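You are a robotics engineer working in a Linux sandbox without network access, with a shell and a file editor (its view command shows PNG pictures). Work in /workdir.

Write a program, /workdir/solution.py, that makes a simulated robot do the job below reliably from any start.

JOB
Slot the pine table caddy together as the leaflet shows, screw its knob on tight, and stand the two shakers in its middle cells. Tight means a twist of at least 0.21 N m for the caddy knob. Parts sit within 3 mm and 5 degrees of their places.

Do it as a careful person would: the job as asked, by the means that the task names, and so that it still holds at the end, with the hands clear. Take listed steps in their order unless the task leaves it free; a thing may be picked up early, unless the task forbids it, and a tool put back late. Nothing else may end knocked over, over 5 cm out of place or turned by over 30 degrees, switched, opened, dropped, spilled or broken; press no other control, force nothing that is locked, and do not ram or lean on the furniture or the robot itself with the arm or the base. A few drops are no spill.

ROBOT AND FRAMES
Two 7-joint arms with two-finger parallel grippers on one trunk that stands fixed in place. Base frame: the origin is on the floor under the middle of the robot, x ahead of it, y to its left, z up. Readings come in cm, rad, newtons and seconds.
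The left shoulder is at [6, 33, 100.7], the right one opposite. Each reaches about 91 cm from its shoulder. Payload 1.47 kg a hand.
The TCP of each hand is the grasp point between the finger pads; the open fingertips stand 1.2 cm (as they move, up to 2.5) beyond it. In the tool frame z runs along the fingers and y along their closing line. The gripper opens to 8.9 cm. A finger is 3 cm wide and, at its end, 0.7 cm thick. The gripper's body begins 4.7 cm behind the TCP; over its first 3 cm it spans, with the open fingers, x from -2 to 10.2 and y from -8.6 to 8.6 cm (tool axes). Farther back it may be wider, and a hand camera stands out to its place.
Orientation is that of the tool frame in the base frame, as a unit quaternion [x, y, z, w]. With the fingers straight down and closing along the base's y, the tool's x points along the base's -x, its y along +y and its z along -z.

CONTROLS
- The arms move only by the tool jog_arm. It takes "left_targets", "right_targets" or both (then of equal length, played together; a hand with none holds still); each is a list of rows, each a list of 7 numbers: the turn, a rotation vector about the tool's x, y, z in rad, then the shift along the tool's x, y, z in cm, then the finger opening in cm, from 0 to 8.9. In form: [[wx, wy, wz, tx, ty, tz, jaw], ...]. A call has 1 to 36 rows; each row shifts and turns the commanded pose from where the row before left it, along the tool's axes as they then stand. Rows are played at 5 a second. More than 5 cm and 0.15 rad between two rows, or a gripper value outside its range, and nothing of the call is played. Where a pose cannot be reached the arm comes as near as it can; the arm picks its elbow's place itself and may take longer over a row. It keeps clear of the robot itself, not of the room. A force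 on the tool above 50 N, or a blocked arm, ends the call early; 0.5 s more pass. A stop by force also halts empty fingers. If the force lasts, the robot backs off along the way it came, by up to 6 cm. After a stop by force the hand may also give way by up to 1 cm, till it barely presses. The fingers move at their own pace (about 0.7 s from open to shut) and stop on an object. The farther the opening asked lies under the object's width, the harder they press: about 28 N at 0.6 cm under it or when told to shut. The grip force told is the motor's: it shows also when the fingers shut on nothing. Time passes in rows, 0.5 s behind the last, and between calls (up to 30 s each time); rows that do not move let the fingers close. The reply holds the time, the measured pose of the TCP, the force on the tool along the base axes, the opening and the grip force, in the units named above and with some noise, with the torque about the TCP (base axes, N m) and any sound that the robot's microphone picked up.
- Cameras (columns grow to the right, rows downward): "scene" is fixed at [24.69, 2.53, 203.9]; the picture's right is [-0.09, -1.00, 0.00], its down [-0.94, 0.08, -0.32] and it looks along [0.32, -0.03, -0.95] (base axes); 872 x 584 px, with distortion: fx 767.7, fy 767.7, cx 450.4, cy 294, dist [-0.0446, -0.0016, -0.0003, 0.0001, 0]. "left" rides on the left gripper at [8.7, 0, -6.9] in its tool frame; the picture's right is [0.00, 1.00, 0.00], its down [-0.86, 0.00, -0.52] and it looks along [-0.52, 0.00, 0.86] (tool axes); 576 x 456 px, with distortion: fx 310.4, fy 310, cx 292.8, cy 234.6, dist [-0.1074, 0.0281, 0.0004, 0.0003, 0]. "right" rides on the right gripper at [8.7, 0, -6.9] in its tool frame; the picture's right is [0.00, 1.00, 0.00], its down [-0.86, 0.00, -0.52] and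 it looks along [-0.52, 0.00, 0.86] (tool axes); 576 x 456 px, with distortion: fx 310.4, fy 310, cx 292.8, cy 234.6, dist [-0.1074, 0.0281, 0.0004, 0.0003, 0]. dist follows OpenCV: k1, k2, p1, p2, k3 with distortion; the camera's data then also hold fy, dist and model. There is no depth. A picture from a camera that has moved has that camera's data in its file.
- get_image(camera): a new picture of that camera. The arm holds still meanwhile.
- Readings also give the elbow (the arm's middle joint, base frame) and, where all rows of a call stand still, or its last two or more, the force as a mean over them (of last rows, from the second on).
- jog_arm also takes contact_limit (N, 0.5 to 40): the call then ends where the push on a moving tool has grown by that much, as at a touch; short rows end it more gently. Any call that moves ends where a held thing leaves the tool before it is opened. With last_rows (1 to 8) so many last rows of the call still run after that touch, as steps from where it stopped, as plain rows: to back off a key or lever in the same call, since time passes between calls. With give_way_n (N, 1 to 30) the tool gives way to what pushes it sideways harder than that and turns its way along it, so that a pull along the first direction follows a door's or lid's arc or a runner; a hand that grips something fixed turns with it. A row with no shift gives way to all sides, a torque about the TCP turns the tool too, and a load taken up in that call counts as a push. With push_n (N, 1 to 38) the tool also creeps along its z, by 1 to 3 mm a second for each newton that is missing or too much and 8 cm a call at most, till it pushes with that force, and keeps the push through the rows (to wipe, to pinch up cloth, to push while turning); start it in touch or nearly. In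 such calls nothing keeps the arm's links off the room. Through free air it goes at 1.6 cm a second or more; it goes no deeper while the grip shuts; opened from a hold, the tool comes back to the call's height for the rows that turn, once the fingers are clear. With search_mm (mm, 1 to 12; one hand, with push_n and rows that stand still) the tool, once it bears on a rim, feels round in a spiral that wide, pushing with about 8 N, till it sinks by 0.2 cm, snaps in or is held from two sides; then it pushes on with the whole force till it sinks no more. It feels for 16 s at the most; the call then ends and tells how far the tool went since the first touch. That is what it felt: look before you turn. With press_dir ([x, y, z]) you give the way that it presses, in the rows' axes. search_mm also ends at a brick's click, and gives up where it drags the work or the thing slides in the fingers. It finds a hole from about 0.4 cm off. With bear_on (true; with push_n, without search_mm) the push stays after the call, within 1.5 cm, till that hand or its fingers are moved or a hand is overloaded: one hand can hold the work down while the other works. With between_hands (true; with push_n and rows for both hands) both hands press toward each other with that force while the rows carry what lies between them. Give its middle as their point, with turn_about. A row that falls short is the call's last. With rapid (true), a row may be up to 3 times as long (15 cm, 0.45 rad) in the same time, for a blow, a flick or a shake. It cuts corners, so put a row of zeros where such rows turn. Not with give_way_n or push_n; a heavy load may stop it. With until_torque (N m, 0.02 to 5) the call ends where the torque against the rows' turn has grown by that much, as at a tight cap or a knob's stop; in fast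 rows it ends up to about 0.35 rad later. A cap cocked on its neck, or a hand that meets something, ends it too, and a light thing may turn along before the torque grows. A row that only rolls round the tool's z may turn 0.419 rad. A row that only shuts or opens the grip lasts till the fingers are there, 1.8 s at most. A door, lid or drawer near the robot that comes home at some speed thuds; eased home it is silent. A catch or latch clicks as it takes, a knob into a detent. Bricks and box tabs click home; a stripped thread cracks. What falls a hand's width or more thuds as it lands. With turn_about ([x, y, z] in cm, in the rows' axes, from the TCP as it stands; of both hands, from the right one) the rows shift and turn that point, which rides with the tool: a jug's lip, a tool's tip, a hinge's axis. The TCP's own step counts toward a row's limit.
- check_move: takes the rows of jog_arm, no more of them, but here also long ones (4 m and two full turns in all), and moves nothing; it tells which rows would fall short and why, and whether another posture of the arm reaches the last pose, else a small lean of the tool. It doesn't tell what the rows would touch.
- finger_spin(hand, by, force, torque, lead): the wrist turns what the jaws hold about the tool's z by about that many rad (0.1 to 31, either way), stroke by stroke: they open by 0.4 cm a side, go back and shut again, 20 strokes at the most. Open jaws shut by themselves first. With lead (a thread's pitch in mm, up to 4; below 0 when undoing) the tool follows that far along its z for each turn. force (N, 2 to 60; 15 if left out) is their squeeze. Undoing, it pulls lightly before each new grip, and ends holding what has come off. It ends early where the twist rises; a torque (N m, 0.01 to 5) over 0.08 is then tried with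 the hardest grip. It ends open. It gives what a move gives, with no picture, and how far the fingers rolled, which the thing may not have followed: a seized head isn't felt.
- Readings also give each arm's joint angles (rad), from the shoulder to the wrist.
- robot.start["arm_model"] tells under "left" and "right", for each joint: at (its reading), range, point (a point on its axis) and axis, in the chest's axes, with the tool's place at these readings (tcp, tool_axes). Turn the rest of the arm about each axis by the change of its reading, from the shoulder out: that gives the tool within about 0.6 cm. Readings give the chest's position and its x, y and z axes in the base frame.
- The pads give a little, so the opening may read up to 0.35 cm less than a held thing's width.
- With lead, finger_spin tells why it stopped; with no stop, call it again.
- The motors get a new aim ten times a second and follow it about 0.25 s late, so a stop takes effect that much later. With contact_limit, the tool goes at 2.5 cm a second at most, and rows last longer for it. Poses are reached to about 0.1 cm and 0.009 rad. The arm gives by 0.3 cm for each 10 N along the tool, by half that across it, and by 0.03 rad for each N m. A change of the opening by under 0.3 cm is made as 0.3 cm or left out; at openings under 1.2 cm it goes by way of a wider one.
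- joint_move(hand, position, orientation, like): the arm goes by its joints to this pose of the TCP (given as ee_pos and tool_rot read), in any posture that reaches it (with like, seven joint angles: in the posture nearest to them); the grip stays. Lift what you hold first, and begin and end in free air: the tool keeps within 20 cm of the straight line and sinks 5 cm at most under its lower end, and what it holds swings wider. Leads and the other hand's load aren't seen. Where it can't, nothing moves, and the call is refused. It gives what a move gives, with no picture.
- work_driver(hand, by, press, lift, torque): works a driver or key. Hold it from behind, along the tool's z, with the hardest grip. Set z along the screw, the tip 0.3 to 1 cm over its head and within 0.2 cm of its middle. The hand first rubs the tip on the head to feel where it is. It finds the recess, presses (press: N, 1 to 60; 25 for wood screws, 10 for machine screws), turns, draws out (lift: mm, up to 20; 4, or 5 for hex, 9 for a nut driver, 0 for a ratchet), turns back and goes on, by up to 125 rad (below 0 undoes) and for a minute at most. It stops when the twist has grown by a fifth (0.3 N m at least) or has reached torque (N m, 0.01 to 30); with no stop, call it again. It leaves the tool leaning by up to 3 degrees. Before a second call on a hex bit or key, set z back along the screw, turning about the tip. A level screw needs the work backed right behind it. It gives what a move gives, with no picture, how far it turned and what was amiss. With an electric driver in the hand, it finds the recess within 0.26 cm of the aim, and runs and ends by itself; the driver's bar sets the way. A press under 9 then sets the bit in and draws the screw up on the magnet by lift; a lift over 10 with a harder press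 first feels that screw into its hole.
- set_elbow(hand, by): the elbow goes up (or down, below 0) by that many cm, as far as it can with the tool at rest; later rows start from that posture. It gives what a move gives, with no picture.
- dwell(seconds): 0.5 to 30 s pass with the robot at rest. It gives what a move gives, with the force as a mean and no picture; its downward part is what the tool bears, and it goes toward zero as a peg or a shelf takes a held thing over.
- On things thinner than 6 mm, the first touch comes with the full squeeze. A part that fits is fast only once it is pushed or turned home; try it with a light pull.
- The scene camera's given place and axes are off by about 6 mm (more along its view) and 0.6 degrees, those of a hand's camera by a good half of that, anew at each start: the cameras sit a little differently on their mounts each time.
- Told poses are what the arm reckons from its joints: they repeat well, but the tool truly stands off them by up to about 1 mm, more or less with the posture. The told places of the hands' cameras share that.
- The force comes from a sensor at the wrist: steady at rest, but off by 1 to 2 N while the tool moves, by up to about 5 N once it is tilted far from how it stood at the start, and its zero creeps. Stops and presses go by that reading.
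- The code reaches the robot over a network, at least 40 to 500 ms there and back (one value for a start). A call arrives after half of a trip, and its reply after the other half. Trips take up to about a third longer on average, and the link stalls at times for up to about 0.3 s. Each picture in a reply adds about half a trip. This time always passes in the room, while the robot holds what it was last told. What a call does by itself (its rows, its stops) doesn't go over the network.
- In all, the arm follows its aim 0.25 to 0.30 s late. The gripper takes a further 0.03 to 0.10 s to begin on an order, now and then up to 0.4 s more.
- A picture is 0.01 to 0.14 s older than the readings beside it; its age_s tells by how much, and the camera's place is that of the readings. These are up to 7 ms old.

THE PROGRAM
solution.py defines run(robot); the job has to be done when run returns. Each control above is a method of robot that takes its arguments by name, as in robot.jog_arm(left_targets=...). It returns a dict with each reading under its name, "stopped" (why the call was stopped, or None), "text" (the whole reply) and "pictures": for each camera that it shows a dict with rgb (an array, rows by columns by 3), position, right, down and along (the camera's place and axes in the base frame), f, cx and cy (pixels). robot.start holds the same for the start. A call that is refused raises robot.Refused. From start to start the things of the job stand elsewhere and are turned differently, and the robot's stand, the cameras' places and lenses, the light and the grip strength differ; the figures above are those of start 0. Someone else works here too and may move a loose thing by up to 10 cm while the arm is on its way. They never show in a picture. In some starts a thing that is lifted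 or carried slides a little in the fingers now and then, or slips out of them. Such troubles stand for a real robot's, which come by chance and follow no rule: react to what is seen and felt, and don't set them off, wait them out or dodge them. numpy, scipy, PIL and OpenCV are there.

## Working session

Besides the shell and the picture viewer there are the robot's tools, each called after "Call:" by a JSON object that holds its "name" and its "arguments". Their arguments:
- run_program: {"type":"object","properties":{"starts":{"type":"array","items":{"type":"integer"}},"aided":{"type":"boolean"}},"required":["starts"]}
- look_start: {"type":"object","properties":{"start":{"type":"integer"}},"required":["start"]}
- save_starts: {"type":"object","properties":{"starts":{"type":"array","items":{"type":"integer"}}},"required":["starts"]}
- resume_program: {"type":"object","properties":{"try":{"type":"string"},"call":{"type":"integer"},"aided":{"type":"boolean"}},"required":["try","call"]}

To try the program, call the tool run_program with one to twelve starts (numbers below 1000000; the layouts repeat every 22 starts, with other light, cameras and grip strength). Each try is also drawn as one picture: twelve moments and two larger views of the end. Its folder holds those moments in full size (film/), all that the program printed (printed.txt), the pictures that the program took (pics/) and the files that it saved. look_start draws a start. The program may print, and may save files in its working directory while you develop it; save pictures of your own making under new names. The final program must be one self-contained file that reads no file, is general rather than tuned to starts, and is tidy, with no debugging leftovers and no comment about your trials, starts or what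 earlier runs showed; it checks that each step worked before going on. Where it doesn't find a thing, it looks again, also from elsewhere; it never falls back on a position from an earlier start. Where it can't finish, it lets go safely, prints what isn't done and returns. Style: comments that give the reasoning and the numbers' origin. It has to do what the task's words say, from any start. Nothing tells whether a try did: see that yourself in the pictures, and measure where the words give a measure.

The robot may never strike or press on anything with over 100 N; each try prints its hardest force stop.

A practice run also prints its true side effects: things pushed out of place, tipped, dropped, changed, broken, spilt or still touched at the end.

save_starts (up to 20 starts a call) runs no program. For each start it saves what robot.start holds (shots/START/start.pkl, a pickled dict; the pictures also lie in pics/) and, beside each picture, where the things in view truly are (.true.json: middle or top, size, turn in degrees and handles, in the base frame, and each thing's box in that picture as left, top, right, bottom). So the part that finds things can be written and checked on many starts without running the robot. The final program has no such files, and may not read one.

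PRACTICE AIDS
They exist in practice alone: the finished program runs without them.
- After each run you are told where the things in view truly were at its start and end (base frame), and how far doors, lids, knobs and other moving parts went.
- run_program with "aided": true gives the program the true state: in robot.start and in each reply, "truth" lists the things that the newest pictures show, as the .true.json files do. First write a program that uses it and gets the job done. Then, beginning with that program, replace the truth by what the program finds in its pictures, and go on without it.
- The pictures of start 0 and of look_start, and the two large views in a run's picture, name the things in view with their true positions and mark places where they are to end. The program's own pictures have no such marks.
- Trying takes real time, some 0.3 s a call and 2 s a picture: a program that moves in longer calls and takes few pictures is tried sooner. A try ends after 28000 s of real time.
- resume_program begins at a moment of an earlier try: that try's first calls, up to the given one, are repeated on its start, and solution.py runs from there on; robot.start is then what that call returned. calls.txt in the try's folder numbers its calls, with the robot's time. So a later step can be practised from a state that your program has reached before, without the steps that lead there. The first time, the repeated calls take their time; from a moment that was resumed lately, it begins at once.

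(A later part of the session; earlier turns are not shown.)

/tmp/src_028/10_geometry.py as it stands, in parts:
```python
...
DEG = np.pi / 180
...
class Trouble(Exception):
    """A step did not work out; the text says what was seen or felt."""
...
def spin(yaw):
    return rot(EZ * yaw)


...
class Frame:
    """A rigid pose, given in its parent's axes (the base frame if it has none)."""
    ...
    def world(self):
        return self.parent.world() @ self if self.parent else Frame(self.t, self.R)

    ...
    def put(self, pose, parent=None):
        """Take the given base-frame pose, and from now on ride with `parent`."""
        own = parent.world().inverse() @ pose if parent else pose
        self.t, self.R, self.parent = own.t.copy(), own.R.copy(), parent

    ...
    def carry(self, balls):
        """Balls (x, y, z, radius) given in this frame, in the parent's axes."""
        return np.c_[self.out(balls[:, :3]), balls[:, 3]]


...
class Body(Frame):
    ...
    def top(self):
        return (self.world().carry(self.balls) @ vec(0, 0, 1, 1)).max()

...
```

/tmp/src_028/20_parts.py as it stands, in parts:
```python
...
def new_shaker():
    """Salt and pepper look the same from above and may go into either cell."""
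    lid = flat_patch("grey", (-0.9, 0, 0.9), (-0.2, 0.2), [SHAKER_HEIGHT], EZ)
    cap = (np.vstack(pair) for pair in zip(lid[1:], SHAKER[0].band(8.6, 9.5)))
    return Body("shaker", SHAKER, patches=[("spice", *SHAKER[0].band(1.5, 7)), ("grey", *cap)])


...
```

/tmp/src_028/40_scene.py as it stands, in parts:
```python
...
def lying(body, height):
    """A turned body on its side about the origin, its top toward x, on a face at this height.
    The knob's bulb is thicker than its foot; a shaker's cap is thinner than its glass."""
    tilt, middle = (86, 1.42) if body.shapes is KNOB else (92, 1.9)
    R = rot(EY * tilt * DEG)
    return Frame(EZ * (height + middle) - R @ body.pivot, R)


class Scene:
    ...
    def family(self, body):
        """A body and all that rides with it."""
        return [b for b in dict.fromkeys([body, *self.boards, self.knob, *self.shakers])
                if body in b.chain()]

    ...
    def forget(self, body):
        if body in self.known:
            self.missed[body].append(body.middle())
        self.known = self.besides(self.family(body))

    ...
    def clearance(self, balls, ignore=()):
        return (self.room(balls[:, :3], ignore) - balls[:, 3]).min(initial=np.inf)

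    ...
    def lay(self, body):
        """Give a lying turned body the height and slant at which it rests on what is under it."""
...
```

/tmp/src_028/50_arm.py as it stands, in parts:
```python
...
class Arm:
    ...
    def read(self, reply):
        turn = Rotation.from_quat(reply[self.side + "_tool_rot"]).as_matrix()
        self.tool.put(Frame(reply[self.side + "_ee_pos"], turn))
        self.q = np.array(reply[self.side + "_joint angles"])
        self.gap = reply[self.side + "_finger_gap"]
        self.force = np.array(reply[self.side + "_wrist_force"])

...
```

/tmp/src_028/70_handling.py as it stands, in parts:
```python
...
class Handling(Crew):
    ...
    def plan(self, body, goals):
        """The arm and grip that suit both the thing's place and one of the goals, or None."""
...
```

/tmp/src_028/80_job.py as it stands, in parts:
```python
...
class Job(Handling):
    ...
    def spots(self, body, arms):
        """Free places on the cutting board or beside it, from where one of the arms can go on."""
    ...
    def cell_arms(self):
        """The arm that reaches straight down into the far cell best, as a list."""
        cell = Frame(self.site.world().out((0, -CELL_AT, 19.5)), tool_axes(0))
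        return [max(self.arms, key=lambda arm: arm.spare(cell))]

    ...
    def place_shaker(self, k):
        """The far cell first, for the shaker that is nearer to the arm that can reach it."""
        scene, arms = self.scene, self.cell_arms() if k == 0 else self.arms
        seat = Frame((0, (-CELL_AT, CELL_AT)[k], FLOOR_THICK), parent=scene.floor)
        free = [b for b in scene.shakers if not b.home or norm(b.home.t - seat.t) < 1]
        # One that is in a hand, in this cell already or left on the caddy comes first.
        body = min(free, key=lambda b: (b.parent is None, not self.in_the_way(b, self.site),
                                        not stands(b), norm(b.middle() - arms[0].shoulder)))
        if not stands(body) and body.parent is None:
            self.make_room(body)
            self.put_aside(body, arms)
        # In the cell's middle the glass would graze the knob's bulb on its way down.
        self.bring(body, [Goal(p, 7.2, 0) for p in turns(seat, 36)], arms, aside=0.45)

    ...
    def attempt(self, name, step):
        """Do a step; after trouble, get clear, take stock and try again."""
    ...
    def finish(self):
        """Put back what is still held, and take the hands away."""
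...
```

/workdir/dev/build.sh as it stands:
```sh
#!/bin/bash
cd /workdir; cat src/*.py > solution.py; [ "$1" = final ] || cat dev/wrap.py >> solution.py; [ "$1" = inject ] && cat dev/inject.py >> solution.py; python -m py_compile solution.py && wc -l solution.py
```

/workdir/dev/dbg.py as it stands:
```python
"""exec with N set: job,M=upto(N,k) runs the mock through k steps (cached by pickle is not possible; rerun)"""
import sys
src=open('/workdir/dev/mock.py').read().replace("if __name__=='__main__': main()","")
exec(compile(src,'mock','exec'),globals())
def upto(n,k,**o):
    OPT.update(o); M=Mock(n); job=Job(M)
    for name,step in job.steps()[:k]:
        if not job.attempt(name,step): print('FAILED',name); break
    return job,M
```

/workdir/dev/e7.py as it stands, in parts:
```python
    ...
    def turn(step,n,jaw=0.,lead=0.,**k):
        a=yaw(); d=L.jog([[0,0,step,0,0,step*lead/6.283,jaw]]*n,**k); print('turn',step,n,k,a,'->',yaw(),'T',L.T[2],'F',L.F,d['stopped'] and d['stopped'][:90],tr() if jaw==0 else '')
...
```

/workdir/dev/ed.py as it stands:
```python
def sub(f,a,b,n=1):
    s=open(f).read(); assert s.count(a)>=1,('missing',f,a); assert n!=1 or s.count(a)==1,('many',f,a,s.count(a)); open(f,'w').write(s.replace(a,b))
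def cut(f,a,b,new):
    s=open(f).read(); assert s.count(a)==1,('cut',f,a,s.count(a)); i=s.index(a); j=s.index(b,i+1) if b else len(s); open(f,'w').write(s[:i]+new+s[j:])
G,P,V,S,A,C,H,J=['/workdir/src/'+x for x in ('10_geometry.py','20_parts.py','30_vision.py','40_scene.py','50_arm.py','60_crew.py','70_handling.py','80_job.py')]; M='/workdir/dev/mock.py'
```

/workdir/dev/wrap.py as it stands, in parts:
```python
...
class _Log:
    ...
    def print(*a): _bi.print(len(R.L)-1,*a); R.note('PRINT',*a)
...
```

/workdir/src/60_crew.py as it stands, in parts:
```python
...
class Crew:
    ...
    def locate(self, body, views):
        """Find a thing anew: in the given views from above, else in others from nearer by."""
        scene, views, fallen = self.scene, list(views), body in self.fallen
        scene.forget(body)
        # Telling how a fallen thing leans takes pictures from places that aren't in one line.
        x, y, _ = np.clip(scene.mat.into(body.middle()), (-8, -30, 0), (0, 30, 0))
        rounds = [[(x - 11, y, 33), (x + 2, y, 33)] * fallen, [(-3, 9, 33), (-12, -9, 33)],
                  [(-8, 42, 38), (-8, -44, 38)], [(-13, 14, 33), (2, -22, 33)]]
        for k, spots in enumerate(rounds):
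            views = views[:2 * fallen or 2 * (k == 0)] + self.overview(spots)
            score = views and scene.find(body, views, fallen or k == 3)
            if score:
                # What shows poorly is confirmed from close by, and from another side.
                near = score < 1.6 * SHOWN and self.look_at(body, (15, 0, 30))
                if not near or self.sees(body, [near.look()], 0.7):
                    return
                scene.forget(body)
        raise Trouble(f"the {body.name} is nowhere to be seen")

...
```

```bash
cd /workdir && ls src; sed -n '1,/def look(self, arm)/p' src/60_crew.py; sed -n '/def strain/,/^    def [a-z_]*(/p' src/50*.py
```

```text
00_head.py
10_geometry.py
20_parts.py
30_vision.py
40_scene.py
50_arm.py
60_crew.py
70_handling.py
80_job.py


# ---------------------------------------------------------------- getting about and looking

SAFE = 1.5      # room kept round hand and load while they travel
APART = 2.5     # room kept between the two arms


class NoWay(Trouble):
    """A hand is boxed in."""


def between(a, b):
    """The least room between two sets of balls."""
    b = b[(np.abs(b[:, :3] - a[:, :3].mean(0)) < np.ptp(a[:, :3], axis=0) + 20).all(1)]
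    return (cdist(a[:, :3], b[:, :3]) - a[:, 3:] - b[:, 3]).min(initial=20.0)


class Crew:
    """Both arms, moving among the things of the scene and keeping the scene up to date."""

    def __init__(self, robot):
        self.scene = Scene()
        self.arms = left, right = Arm(robot, "left"), Arm(robot, "right")
        left.other, right.other = right, left
        self.worker = None      # the arm that last took something
        self.making_way = False
        self.doubtful = set()   # things that someone may have moved
        self.fallen = set()     # things that have slipped and not been taken up again
        self.failures, self.dice = 0, np.random.default_rng(0)

    def whim(self, *shape):
        """Chance costs that grow with a step's failures, so that a new try isn't the same one."""
        return self.dice.random(shape) * min(self.failures, 3)

    def skim(self, arm, start, goal):
        """Poses from over the start to over the goal that keep a load as low as the things under
        it allow, so that it can't fall far; None if no height will do."""
        scene, low = self.scene, min(start.t[2], goal.t[2])
        first, last = (pose.moved(EZ * (low - pose.t[2])) for pose in (start, goal))
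        poses, lifts, load = [first, *arm.path(first, last)], [0], scene.family(arm.held)
        for pose in poses:
            lifts.append(max(lifts[-1] - 3, 0))
            while scene.clearance(arm.swept(arm.leaned(pose.moved(lifts[-1] * EZ))), load) < SAFE:
                lifts[-1] += 1
                if lifts[-1] > 30:
                    return None
        lifts = np.array(lifts[1:], float)
        lifts[[0, -1]] = np.maximum(lifts[[0, -1]], (start.t[2] - low, goal.t[2] - low))
        # One hump with sloping sides, a step wider than needed since the arm cuts corners.
        lifts = np.minimum(np.maximum.accumulate(lifts), np.maximum.accumulate(lifts[::-1])[::-1])
        steps = np.abs(np.arange(len(lifts)) - np.arange(len(lifts))[:, None])
        lifts = (lifts - 2.2 * np.maximum(steps - 1, 0)).max(1)
        return [arm.leaned(pose.moved(lift * EZ)) for pose, lift in zip(poses, lifts)]

    def ways(self, arm, start, goal, detour):
        """Ways between two poses, the better ones first, each as its legs (up, across, down).
        A detour draws the hand back toward its shoulder at one end or both."""
        def legs(*poses):
            return [[arm.leaned(a), *arm.path(a, b)] for a, b in zip(poses, poses[1:])
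                    if np.any(np.greater(a.apart(b), (0.05, 0.3 * DEG)))]

        across = arm.held and self.skim(arm, start, goal)
        if across:
            yield legs(start, across[0]), [across], legs(across[-1], goal)
        yield [], [[start, *arm.path(start, goal)]], []
        inward = spin(arm.azimuth(goal.t)) @ -EX
        for back, on in [(0, 0)] + [(0, 12), (12, 0), (12, 12), (20, 20)] * detour:
            for rise in np.arange(0, 26, 1.5):
                height = max(start.t[2], goal.t[2]) + rise
                a, b = (p.moved(EZ * (height - p.t[2])) for p in (start, goal))
                across = [a, a.moved(back * inward), b.moved(on * inward)]
                across += [goal.moved(on * inward), goal] * bool(on)
                yield legs(start, a), legs(*across) or [[b]], legs(b, goal) * (not on)

    def route(self, arm, goal, detour=False):
        """The first way to a pose that keeps clear of things and of the other arm, as
        (legs up and across, leg down); None if there is none."""
        start = arm.tool.world()
        ignore = self.scene.family(arm.held) if arm.held else []
        other = arm.other.swept()
        apart = min(APART, between(arm.swept(start), other) - 0.2)
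        crossings = 0
        for up, across, down in self.ways(arm, start, goal, detour):
            if self.scene.clearance(arm.swept(*sum(across, [])), ignore) >= SAFE - 0.1:
                if between(arm.swept(*sum(up + across + down, [])[::-2]), other) > apart:
                    return up + across, down
                crossings += 1
                if crossings > 2 and not detour:
                    break
        return None

    def free_way(self, arm, goal):
        """A route for which the other hand has made way if it had to and could."""
        way = self.route(arm, goal)
        if not way and self.make_way(arm.other):
            way = self.route(arm, goal)
        way = way or self.route(arm, goal, True)
        if not way:
            raise NoWay(f"there is no free way for the {arm.side} hand")
        return way

    def make_way(self, arm):
        """Withdraw a hand unless it is busy or is itself being waited for."""
        if arm.busy() or self.making_way:
            return False
        self.making_way = True
        try:
            self.withdraw(arm)
            return True
        except NoWay:
            return False
        finally:
            self.making_way = False

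    def travel(self, arm, goal, jaw=None):
        """Take a hand to a pose, in a posture from which it can go on."""
        if jaw is not None and not arm.held:
            arm.jaw = jaw
        if arm.at(goal, 0.1, 0.5 * DEG) and arm.jaw == arm.jaw_sent:
            return
        over, down = self.free_way(arm, goal)
        # The elbow drifts with every move, so an empty hand takes the chance to set it right.
        q = arm.follow(arm.q, sum(over + down, []))
        if q is None or not arm.held and np.abs(q - arm.posture(goal)).max() > 0.8:
            if self.swing_over(arm, goal):
                over, down = self.free_way(arm, goal)
        arm.go(*over)
        if down:
            arm.go(*down)

    def swing_over(self, arm, goal):
        """Go by the joints to a pose high over the goal; says whether that could be done."""
        scene, start = self.scene, arm.tool.world()
        ignore = scene.family(arm.held) if arm.held else []
        # Such a move may sink 5 cm under its lower end, and what is held hangs farther down.
        height = max(b.top() for b in scene.besides(ignore)) + 9 + 9 * bool(arm.held)
        start, high = (arm.leaned(p.moved(EZ * max(height - p.t[2], 0))) for p in (start, goal))
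        inward = spin(arm.azimuth(goal.t)) @ -EX
        ends = [high.moved(back * inward) for back in (0, 5, -5, 12)]
        rise = arm.path(arm.tool.world(), start)
        first = arm.follow(arm.q, rise)
        first = arm.q if first is None else first
        for end, cost in zip(ends, arm.strain(ends)):
            postures = np.linspace(first, arm.posture(end), 11)
            poses = [arm.links(q)[0] for q in postures]
            if cost == np.inf or scene.clearance(arm.swept(*poses[1:]), ignore) < SAFE + 1:
                continue
            near = between(arm.swept(*rise, *poses), arm.other.swept()) < APART + 1
            if near and not self.make_way(arm.other):
                continue
            if not arm.at(start, 1, 5 * DEG):
                arm.move(rise)
            # A swing that would dip or bulge too far to be allowed is made in two halves.
            dip = min(start.t[2], end.t[2]) - min(pose.t[2] for pose in poses)
            with contextlib.suppress(Refusal):
                if dip > 4 or norm(poses[5].t - (start.t + end.t) / 2) > 17:
                    arm.swing_to(poses[5], postures[5])
                arm.swing_to(end)
                return True
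        return False

    def withdraw(self, arm):
        """Send a hand out of the way; with a load, over where that came from, so that it would
        fall on the table if it slipped."""
        if arm.held:
            self.travel(arm, arm.leaned(arm.over_source(self.scene.top() + 12)))
        else:
            self.travel(arm, arm.rest, OPEN)

    # -- looking

    def vantage(self, arm, target, slopes, distance, avoid=None, merit=lambda _eye: 1):
        """The best pose to see a point from, as (cost, pose).

        avoid: balls to keep away from; merit: how good a place is for the camera, from 0 to 1.
        """
        choices = list(itertools.product(range(-75, 76, 15), slopes, (0, 4, 8), (7, 18)))
        toward = arm.azimuth(target)
        poses = [camera_pose(target, toward + turn * DEG, slope * DEG, distance + extra, up * DEG)
                 for turn, slope, extra, up in choices]
        costs = arm.strain(poses) + self.whim(len(poses)) + [
            0.1 * extra + 0.03 * (abs(slope - slopes[0]) + up) for _, slope, extra, up in choices]
        best = np.inf, None
        for i in np.argsort(costs):
            if costs[i] >= best[0]:
                break
            cost = costs[i] + 8 * (1 - merit(poses[i].out(CAMERA)))
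            if cost < best[0] and self.is_free(arm, poses[i], avoid):
                best = cost, poses[i]
        return best

    def is_free(self, arm, pose, avoid=None):
        balls = arm.balls(pose, gap=OPEN)
        return (self.scene.clearance(balls) > SAFE + 0.3
                and (avoid is None or between(balls, avoid) > APART + 0.5))

    def look(self, arm):
    def strain(self, poses, rise=0.0):
        """How awkward each pose and the way up from it are for this arm; infinite if too much."""
        low = poses if isinstance(poses, Frame) else stack(poses)
        both = stack([low, low.moved(EZ * np.reshape(rise, (-1, 1)))])
        (q, _, wrist), spare = self.solve(both), self.spare(both)
        roll, bend, turn = q[..., 4], q[..., 5], q[..., 6]
        camera_up, fingers_up = low.R[:, 2, 0], low.R[:, 2, 2]
        # How far hand and wrist reach toward the other arm's half of the table.
        crossing = (0.02 * np.maximum(10 - self.sign * low.t[:, 1], 0)
                    + 0.08 * np.maximum(5 - self.sign * wrist[..., 1], 0))
        cost = (0.025 * np.maximum(7 - spare, 0) ** 2 + (turn / 1.9) ** 4 + 0.25 * roll ** 2
                + 3 * (bend < 0) + (0.35 / np.maximum(np.abs(bend), 0.17)) ** 3
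                + (1 + fingers_up) ** 2 + crossing)
        bad = ((spare < -0.3) | (np.abs(turn) > 2.6) | (np.abs(bend) < 0.12) | (bend < -1.4)
               | (q[..., 3] > 2.9) | (camera_up < -0.6) | (fingers_up > 0.1))
        return np.where(bad, np.inf, cost).max(0)

    def path(self, a, b):
```

```bash
cd /workdir && cat > /tmp/reach.py <<'E'
import sys
exec(open('/workdir/dev/dbg.py').read())
job,M=upto(5,2)
sc=job.scene
# empty the racks
for b in sc.boards: sc.forget(b)
print('mat',sc.mat.t,'site',job.site.world().t)
what=sys.argv[1]
body=sc.shakers[0] if what=='s' else sc.knob
for x in (74,77,80,83):
    row=[]
    for y in (2,10,18):
        cell=''
        for yaw in (0,45,90,135,180,270):
            body.put(Frame((x,y,0),spin(yaw*DEG))@lying(body,sc.top())); body.tipped=False
            if sc.clearance(body.world().carry(body.balls),[body,sc.mat])<-0.2: cell+='-'; continue
            sc.lay(body)
            t=time.time()
            c=job.plan(body,job.spots(body,job.cell_arms() if what=='s' else job.arms))
            cell+=c[0].side[0] if c else '.'
        row.append(cell)
    print(x,row,flush=True)
E
(timeout 560 python /tmp/reach.py s > /tmp/reach_s.txt 2>&1 &); timeout 560 python /tmp/reach.py k > /tmp/reach_k.txt 2>&1; sleep 5; tail -n 8 /tmp/reach_s.txt /tmp/reach_k.txt
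```

```text
==> /tmp/reach_s.txt <==
   set down pepper shaker [58.99 -9.59 74.65] drop -0.05 lean 0.2
   set down salt shaker [70.6  53.22 73.43] drop -0.07 lean 0.1
   set down caddy floor [60.99 10.95 74.67] drop -0.03 lean 0.0
mat [68.5  12.88 74.71] site [61.07 11.   74.67]
74 ['-lll--', '-lll-l', '-ll--l']

==> /tmp/reach_k.txt <==
   set down pepper shaker [58.99 -9.59 74.65] drop -0.05 lean 0.2
   set down salt shaker [70.6  53.22 73.43] drop -0.07 lean 0.1
   set down caddy floor [60.99 10.95 74.67] drop -0.03 lean 0.0
mat [68.5  12.88 74.71] site [61.07 11.   74.67]
74 ['llllll', 'llllll', 'llllll']
77 ['llllll', 'llllll', 'llllll']
80 ['llllll', 'llllll', 'llllll']
83 ['llllll', 'llllll', 'llllll']
```

```bash
sleep 100; tail -n 5 /tmp/reach_s.txt; pgrep -f reach.py
```

```text
   set down salt shaker [70.6  53.22 73.43] drop -0.07 lean 0.1
   set down caddy floor [60.99 10.95 74.67] drop -0.03 lean 0.0
mat [68.5  12.88 74.71] site [61.07 11.   74.67]
74 ['-lll--', '-lll-l', '-ll--l']
77 ['..lll-', '.lllll', '.lllll']
16230
16232
```

```bash
sleep 120; tail -n 5 /tmp/reach_s.txt; pgrep -f reach.py
```

```text
mat [68.5  12.88 74.71] site [61.07 11.   74.67]
74 ['-lll--', '-lll-l', '-ll--l']
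77 ['..lll-', '.lllll', '.lllll']
80 ['..lllr', '..lll.', '.lllll']
83 ['--.--.', '-.ll-.', '-.ll-.']
```

```bash
cd /workdir && python - <<'E'
exec(open('dev/ed.py').read())
sub(C,'''                scene.forget(body)
        raise Trouble(f"the {body.name} is nowhere to be seen")
''','''                scene.forget(body)
        # The caddy can be built without a shaker, which is then sought again in its turn.
        if body in scene.shakers and self.failures > 1:
            scene.shakers.remove(body)
        raise Trouble(f"the {body.name} is nowhere to be seen")
''')
sub(J,'''        # One that is in a hand, in this cell already or left on the caddy comes first.
''','''        if not free:    # taking stock before the next try searches for it
            scene.shakers.append(new_shaker())
            raise Trouble("a shaker is missing")
        # One that is in a hand, in this cell already or left on the caddy comes first.
''')
E
diff -r src /tmp/src_028; grep -n "shakers" src/*.py; sed -n '/^def main/,$p' dev/mock.py; sed -n '40,75p' dev/mock.py | cut -c1-260; grep -l "shaker is nowhere" runs/*/printed.txt
```

```text
diff -r src/60_crew.py /tmp/src_028/60_crew.py
275,277d274
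<         # The caddy can be built without a shaker, which is then sought again in its turn.
<         if body in scene.shakers and self.failures > 1:
<             scene.shakers.remove(body)
diff -r src/80_job.py /tmp/src_028/80_job.py
202,204d201
<         if not free:    # taking stock before the next try searches for it
<             scene.shakers.append(new_shaker())
<             raise Trouble("a shaker is missing")
src/00_head.py:1:"""Slots the pine table caddy together, screws its knob tight and stands the shakers in it.
src/40_scene.py:50:        self.shakers = [new_shaker(), new_shaker()]
src/40_scene.py:67:        return [b for b in dict.fromkeys([body, *self.boards, self.knob, *self.shakers])
src/60_crew.py:201:        for body in (*scene.shakers, scene.knob):
src/60_crew.py:276:        if body in scene.shakers and self.failures > 1:
src/60_crew.py:277:            scene.shakers.remove(body)
src/60_crew.py:293:        things = [scene.floor, *racks, *scene.shakers, scene.knob, *scene.boards]
src/60_crew.py:345:        for body in (*scene.shakers, scene.knob):
src/70_handling.py:637:        side, rise = 0.1 if body is scene.knob else 0.5, 0.1 if body in scene.shakers else 1.2
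src/70_handling.py:655:                  (0.27, 0.27, 4.5 * DEG) if body in scene.shakers else (0.3, 0.6, 5 * DEG))
src/80_job.py:25:        loose = [scene.knob, *scene.shakers]
src/80_job.py:98:        loose = sorted((*scene.shakers, scene.knob), key=lambda b: (not b.parent, not stands(b)))
src/80_job.py:201:        free = [b for b in scene.shakers if not b.home or norm(b.home.t - seat.t) < 1]
src/80_job.py:203:            scene.shakers.append(new_shaker())
def main():
    if OPT.get('sol'):
        G={}; exec(compile(open('/workdir/solution.py').read(),'solution.py','exec'),G); os.chdir('/tmp'); return G['run'](Mock(int(sys.argv[1])))
    n=int(sys.argv[1]); M=Mock(n); t0=time.time(); job=Job(M)
    if OPT.get('v'):
        tr=job.travel
        def travel(arm,goal,jaw=None): print('   travel',M.calls,arm.side,goal.t,'twist %.0f tilt %.0f'%(arm.twist(goal)/DEG,angle_between(goal.R[:,2],-EZ)/DEG),arm.held and arm.held.name); tr(arm,goal,jaw)
        job.travel=travel
    for k,(name,step) in enumerate(job.steps()[:int(OPT.get('upto',99))]):
        ok=job.attempt(name,step); print(n,name,'OK' if ok else 'FAILED','t %.0f calls %d pics %d cpu %.0f'%(M.t,M.calls,M.npic,time.time()-t0),job.site.world().t if k==1 and ok else '',flush=True)
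        if not ok: break
    job.finish(); print(n,'END torque %.2f'%getattr(M,'torque',0),'t %.0f jm %d'%(M.t,M.jm),'in caddy',len(M.W.family(M.W.floor))-1,[M.W.floor.into(b.world().t) for b in M.W.shakers])
if __name__=='__main__': main()
            W.known.append(b)
        s.A={h:Arm(s,h) for h in ('left','right')}; s.t=0; s.calls=0; s.lifts=0; s.turned=0; s.warned={}; s.npic=0; s.slip=None
        for a in s.A.values():
            a.cmd=a.tool.world(); a.fix=a.links(a.q)[0].inverse()@a.tool; a.err=Frame(rng.normal(0,.3,3),rot(rng.normal(0,.005,3))); a.bias=rng.normal(0,.03,3); a.B=rng.normal(0,.04,(3,7)); a.true=Frame(a.tool.t,a.tool.R); a.body=None
        p=s.start['pictures']['left']; s.K={k:p[k] for k in ('f','fy','cx','cy','dist')}
        u,v=np.meshgrid(np.arange(576.),np.arange(456.)); K=np.array([[p['f'],0,p['cx']],[0,p['fy'],p['cy']],[0,0,1]])
        xy=cv2.undistortPoints(np.stack([u,v],-1).reshape(-1,1,2),K,np.array(p['dist'])).reshape(456,576,2); s.rays=np.dstack([xy,u*0+1]).astype('f4')
        s.cam=Frame((8.67,0,-6.99),np.array([EY,(-.856,0,-.5169),(-.5169,0,.856)]).T); s.cache={}
    def warn(s,k,m):
        if s.calls>s.warned.get(k,-9)+1: print('   !! call',s.calls,k,m)
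        s.warned[k]=s.calls
    def reply(s,stopped=None):
        s.calls+=1; s.t+=.8; d={'stopped':stopped,'time':s.t,'text':''}
        for h,a in s.A.items(): d.update({h+'_ee_pos':a.tool.t.tolist(),h+'_tool_rot':Rotation.from_matrix(a.tool.R).as_quat().tolist(),h+'_joint angles':a.q.tolist(),h+'_finger_gap':a.gap,h+'_wrist_force':[0,0,0],h+'_torque':[0,0,0]})
        return d
    def ik(s,a,pose,it=6):
        q=a.q.copy()
        for i in range(it):
            now,ax,pt=a.links(q); J=np.c_[np.cross(ax,now.t-pt),ax].T; now=now@a.fix; e=np.r_[pose.t-now.t,30*rotvec(pose.R@now.R.T)]; J[3:]*=30
            if norm(e)<.01: break
            P=J.T@np.linalg.inv(J@J.T+.5*np.eye(6)); d=P@e
            q=np.clip(q+d*min(1,.3/max(abs(d).max(),1e-9)),*a.limits); q[3]=max(q[3],.45)
        s.setq(a,q)
    def setq(s,a,q): a.q=q; a.tool.put(a.links(q)[0]@a.fix); a.true.put(a.tool.moved(a.bias+a.B@np.sin(q)))
    def seats(s,b):
        F=FLOOR_THICK; P={'side rail':[((0,y,F-1),0) for y in (-6.8,6.8)],'cross board':[((x,0,F),np.pi/2) for x in CROSS_AT],'middle rail':[((0,0,F),0)],'knob':[((0,0,9.2-min(s.turned,37.7)/62.8),0)],'caddy floor':[]}.get(b.name,[((0,y,F),0) for y in (-3.55,3
        for t,y in P:
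            seat=s.W.floor.world()@Frame(t,spin(y)); w=b.world(); e=(w.t-seat.t); L=0 if is_turned(b) else b.high[0]
            if w.R[:,0]@seat.R[:,0]<0: seat=seat@Frame(R=spin(np.pi))
            lat=max(abs(seat.into(w.out((x,0,0)))-(x,0,0))[:2].max() for x in (-L,L))
            if lat<(.8 if 'shaker' in b.name else .17) and lean(b)<6*DEG: return seat,lat,e[2]
    def contact(s,a):
        W=s.W; fam=W.family(a.body) if a.body else []
        hb=a.true.carry(hand_balls(round(a.gap,1)))
        for b in W.besides(fam+[getattr(a,'fixed',None)]):
            d=(b.distance(hb[:,:3])-hb[:,3]).min()
runs/028_start159/printed.txt
```

```bash
cd /workdir && cat > /tmp/lost.py <<'E'
import sys
exec(open('/workdir/dev/dbg.py').read())
n,back=int(sys.argv[1]),sys.argv[2]=='1'
job,M=upto(n,1)
b=M.W.shakers[0]; b.put(Frame((88.5,0,0),spin(90*DEG))@lying(b,73.5)); M.cache.clear()
steps=job.steps()[1:]
while steps:
    if back and steps[0][0].startswith('stand shaker 2'):
        b.put(Frame((60,M.W.mat.t[1]-27,74.7))); M.cache.clear()
    if not job.attempt(*steps[0]): break
    print('ok',steps.pop(0)[0],'t %.0f'%M.t,flush=True)
job.finish(); print('left',[s[0] for s in steps],'in caddy',len(M.W.family(M.W.floor))-1,len(job.scene.shakers))
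E
(timeout 1100 python /tmp/lost.py 5 0 > /tmp/lost_a.txt 2>&1 &); (timeout 1100 python /tmp/lost.py 9 1 > /tmp/lost_b.txt 2>&1 &) ; for i in $(seq 56); do sleep 10; pgrep -f lost.py >/dev/null || break; done; grep -v '^   se' /tmp/lost_a.txt /tmp/lost_b.txt | cut -c1-170
```

```text
/tmp/lost_a.txt:ok lay the caddy floor ready t 136
/tmp/lost_a.txt:ok slot in side rail 1 t 170
/tmp/lost_a.txt:ok slot in side rail 2 t 212
/tmp/lost_a.txt:ok slot in cross board 1 t 253
/tmp/lost_a.txt:ok slot in cross board 2 t 289
/tmp/lost_a.txt:ok slot in cross board 3 t 322
/tmp/lost_a.txt:ok slot in cross board 4 t 351
/tmp/lost_a.txt:ok slot in the middle rail t 398
/tmp/lost_a.txt:ok put the knob on the post t 436
/tmp/lost_a.txt:ok screw the knob tight t 564
/tmp/lost_a.txt:ok stand shaker 1 in its cell t 614
/tmp/lost_a.txt:stand shaker 2 in its cell: the shaker is nowhere to be seen
/tmp/lost_a.txt:stand shaker 2 in its cell: the shaker is nowhere to be seen
/tmp/lost_a.txt:stand shaker 2 in its cell: the shaker is nowhere to be seen
/tmp/lost_a.txt:stand shaker 2 in its cell: a shaker is missing
/tmp/lost_a.txt:stand shaker 2 in its cell: there is no way to put the shaker aside
/tmp/lost_a.txt:stand shaker 2 in its cell: there is no way to put the shaker aside
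/tmp/lost_a.txt:stand shaker 2 in its cell: there is no way to put the shaker aside
/tmp/lost_a.txt:left ['stand shaker 2 in its cell', 'see that shaker 1 has stayed in place'] in caddy 9 2
/tmp/lost_b.txt:lay the caddy floor ready: the shaker is nowhere to be seen
/tmp/lost_b.txt:lay the caddy floor ready: the shaker is nowhere to be seen
/tmp/lost_b.txt:ok lay the caddy floor ready t 201
/tmp/lost_b.txt:ok slot in side rail 1 t 234
/tmp/lost_b.txt:ok slot in side rail 2 t 276
/tmp/lost_b.txt:ok slot in cross board 1 t 316
/tmp/lost_b.txt:ok slot in cross board 2 t 352
/tmp/lost_b.txt:ok slot in cross board 3 t 384
/tmp/lost_b.txt:ok slot in cross board 4 t 413
/tmp/lost_b.txt:ok slot in the middle rail t 463
/tmp/lost_b.txt:ok put the knob on the post t 499
/tmp/lost_b.txt:ok screw the knob tight t 626
/tmp/lost_b.txt:ok stand shaker 1 in its cell t 674
/tmp/lost_b.txt:stand shaker 2 in its cell: there is no way to put the shaker aside
/tmp/lost_b.txt:ok stand shaker 2 in its cell t 719
/tmp/lost_b.txt:ok see that shaker 1 has stayed in place t 726
/tmp/lost_b.txt:left [] in caddy 10 2
```

```bash
cd /workdir && cat > /tmp/lost2.py <<'E'
import sys
exec(open('/workdir/dev/dbg.py').read())
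n,k=int(sys.argv[1]),int(sys.argv[2])
job,M=upto(n,k)
sc=job.scene; b=[s for s in sc.shakers if not s.home][-1]; sc.forget(b); sc.shakers.remove(b)
steps=job.steps()[k:]
while steps and job.attempt(*steps[0]):
    print('ok',steps.pop(0)[0],'t %.0f'%M.t,flush=True)
job.finish(); print('left',[s[0] for s in steps],'in caddy',len(M.W.family(M.W.floor))-1,len(job.scene.shakers))
E
(timeout 500 python /tmp/lost2.py 1 11 > /tmp/lost_a.txt 2>&1 &); timeout 500 python /tmp/lost2.py 12 12 > /tmp/lost_b.txt 2>&1; for i in $(seq 20); do pgrep -f lost2.py >/dev/null || break; sleep 5; done; grep -v '^   se' /tmp/lost_a.txt /tmp/lost_b.txt | cut -c1-170; awk 'length>100' src/*.py
```

```text
/tmp/lost_a.txt:   !! call 295 HIT right hand in salt shaker -0.43
/tmp/lost_a.txt:stand shaker 1 in its cell: the shaker met something above the table
/tmp/lost_a.txt:   !! call 303 HIT right hand in salt shaker -1.96
/tmp/lost_a.txt:   !! call 308 HIT right hand in salt shaker -0.20
/tmp/lost_a.txt:stand shaker 1 in its cell: the shaker met something above the table
/tmp/lost_a.txt:   !! call 316 HIT right hand in salt shaker -1.95
/tmp/lost_a.txt:   !! call 321 HIT right hand in salt shaker -0.21
/tmp/lost_a.txt:stand shaker 1 in its cell: the shaker met something above the table
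/tmp/lost_a.txt:   !! call 329 HIT right hand in salt shaker -1.95
/tmp/lost_a.txt:   !! call 334 HIT right hand in salt shaker -0.21
/tmp/lost_a.txt:stand shaker 1 in its cell: the shaker met something above the table
/tmp/lost_a.txt:   !! call 342 HIT right hand in salt shaker -1.95
/tmp/lost_a.txt:   !! call 347 HIT right hand in salt shaker -0.21
/tmp/lost_a.txt:stand shaker 1 in its cell: the shaker met something above the table
/tmp/lost_a.txt:   !! call 355 HIT right hand in salt shaker -1.95
/tmp/lost_a.txt:   !! call 360 HIT right hand in salt shaker -0.92
/tmp/lost_a.txt:stand shaker 1 in its cell: the shaker met something above the table
/tmp/lost_a.txt:   !! call 368 HIT right hand in salt shaker -2.11
/tmp/lost_a.txt:   !! call 373 HIT right hand in salt shaker -0.17
/tmp/lost_a.txt:stand shaker 1 in its cell: the shaker met something above the table
/tmp/lost_a.txt:   !! call 379 HIT right hand in salt shaker -1.90
/tmp/lost_a.txt:left ['stand shaker 1 in its cell', 'stand shaker 2 in its cell', 'see that shaker 1 has stayed in place'] in caddy 8 1
/tmp/lost_b.txt:stand shaker 2 in its cell: a shaker is missing
/tmp/lost_b.txt:ok stand shaker 2 in its cell t 601
/tmp/lost_b.txt:ok see that shaker 1 has stayed in place t 608
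/tmp/lost_b.txt:left [] in caddy 10 2
```

```bash
cd /workdir && dev/build.sh final && python dev/lint.py solution.py; rm -rf /tmp/src_029; cp -r src /tmp/src_029
```

```text
3079 solution.py
unused edges _eye
unused vantage _eye
once __matmul__
```

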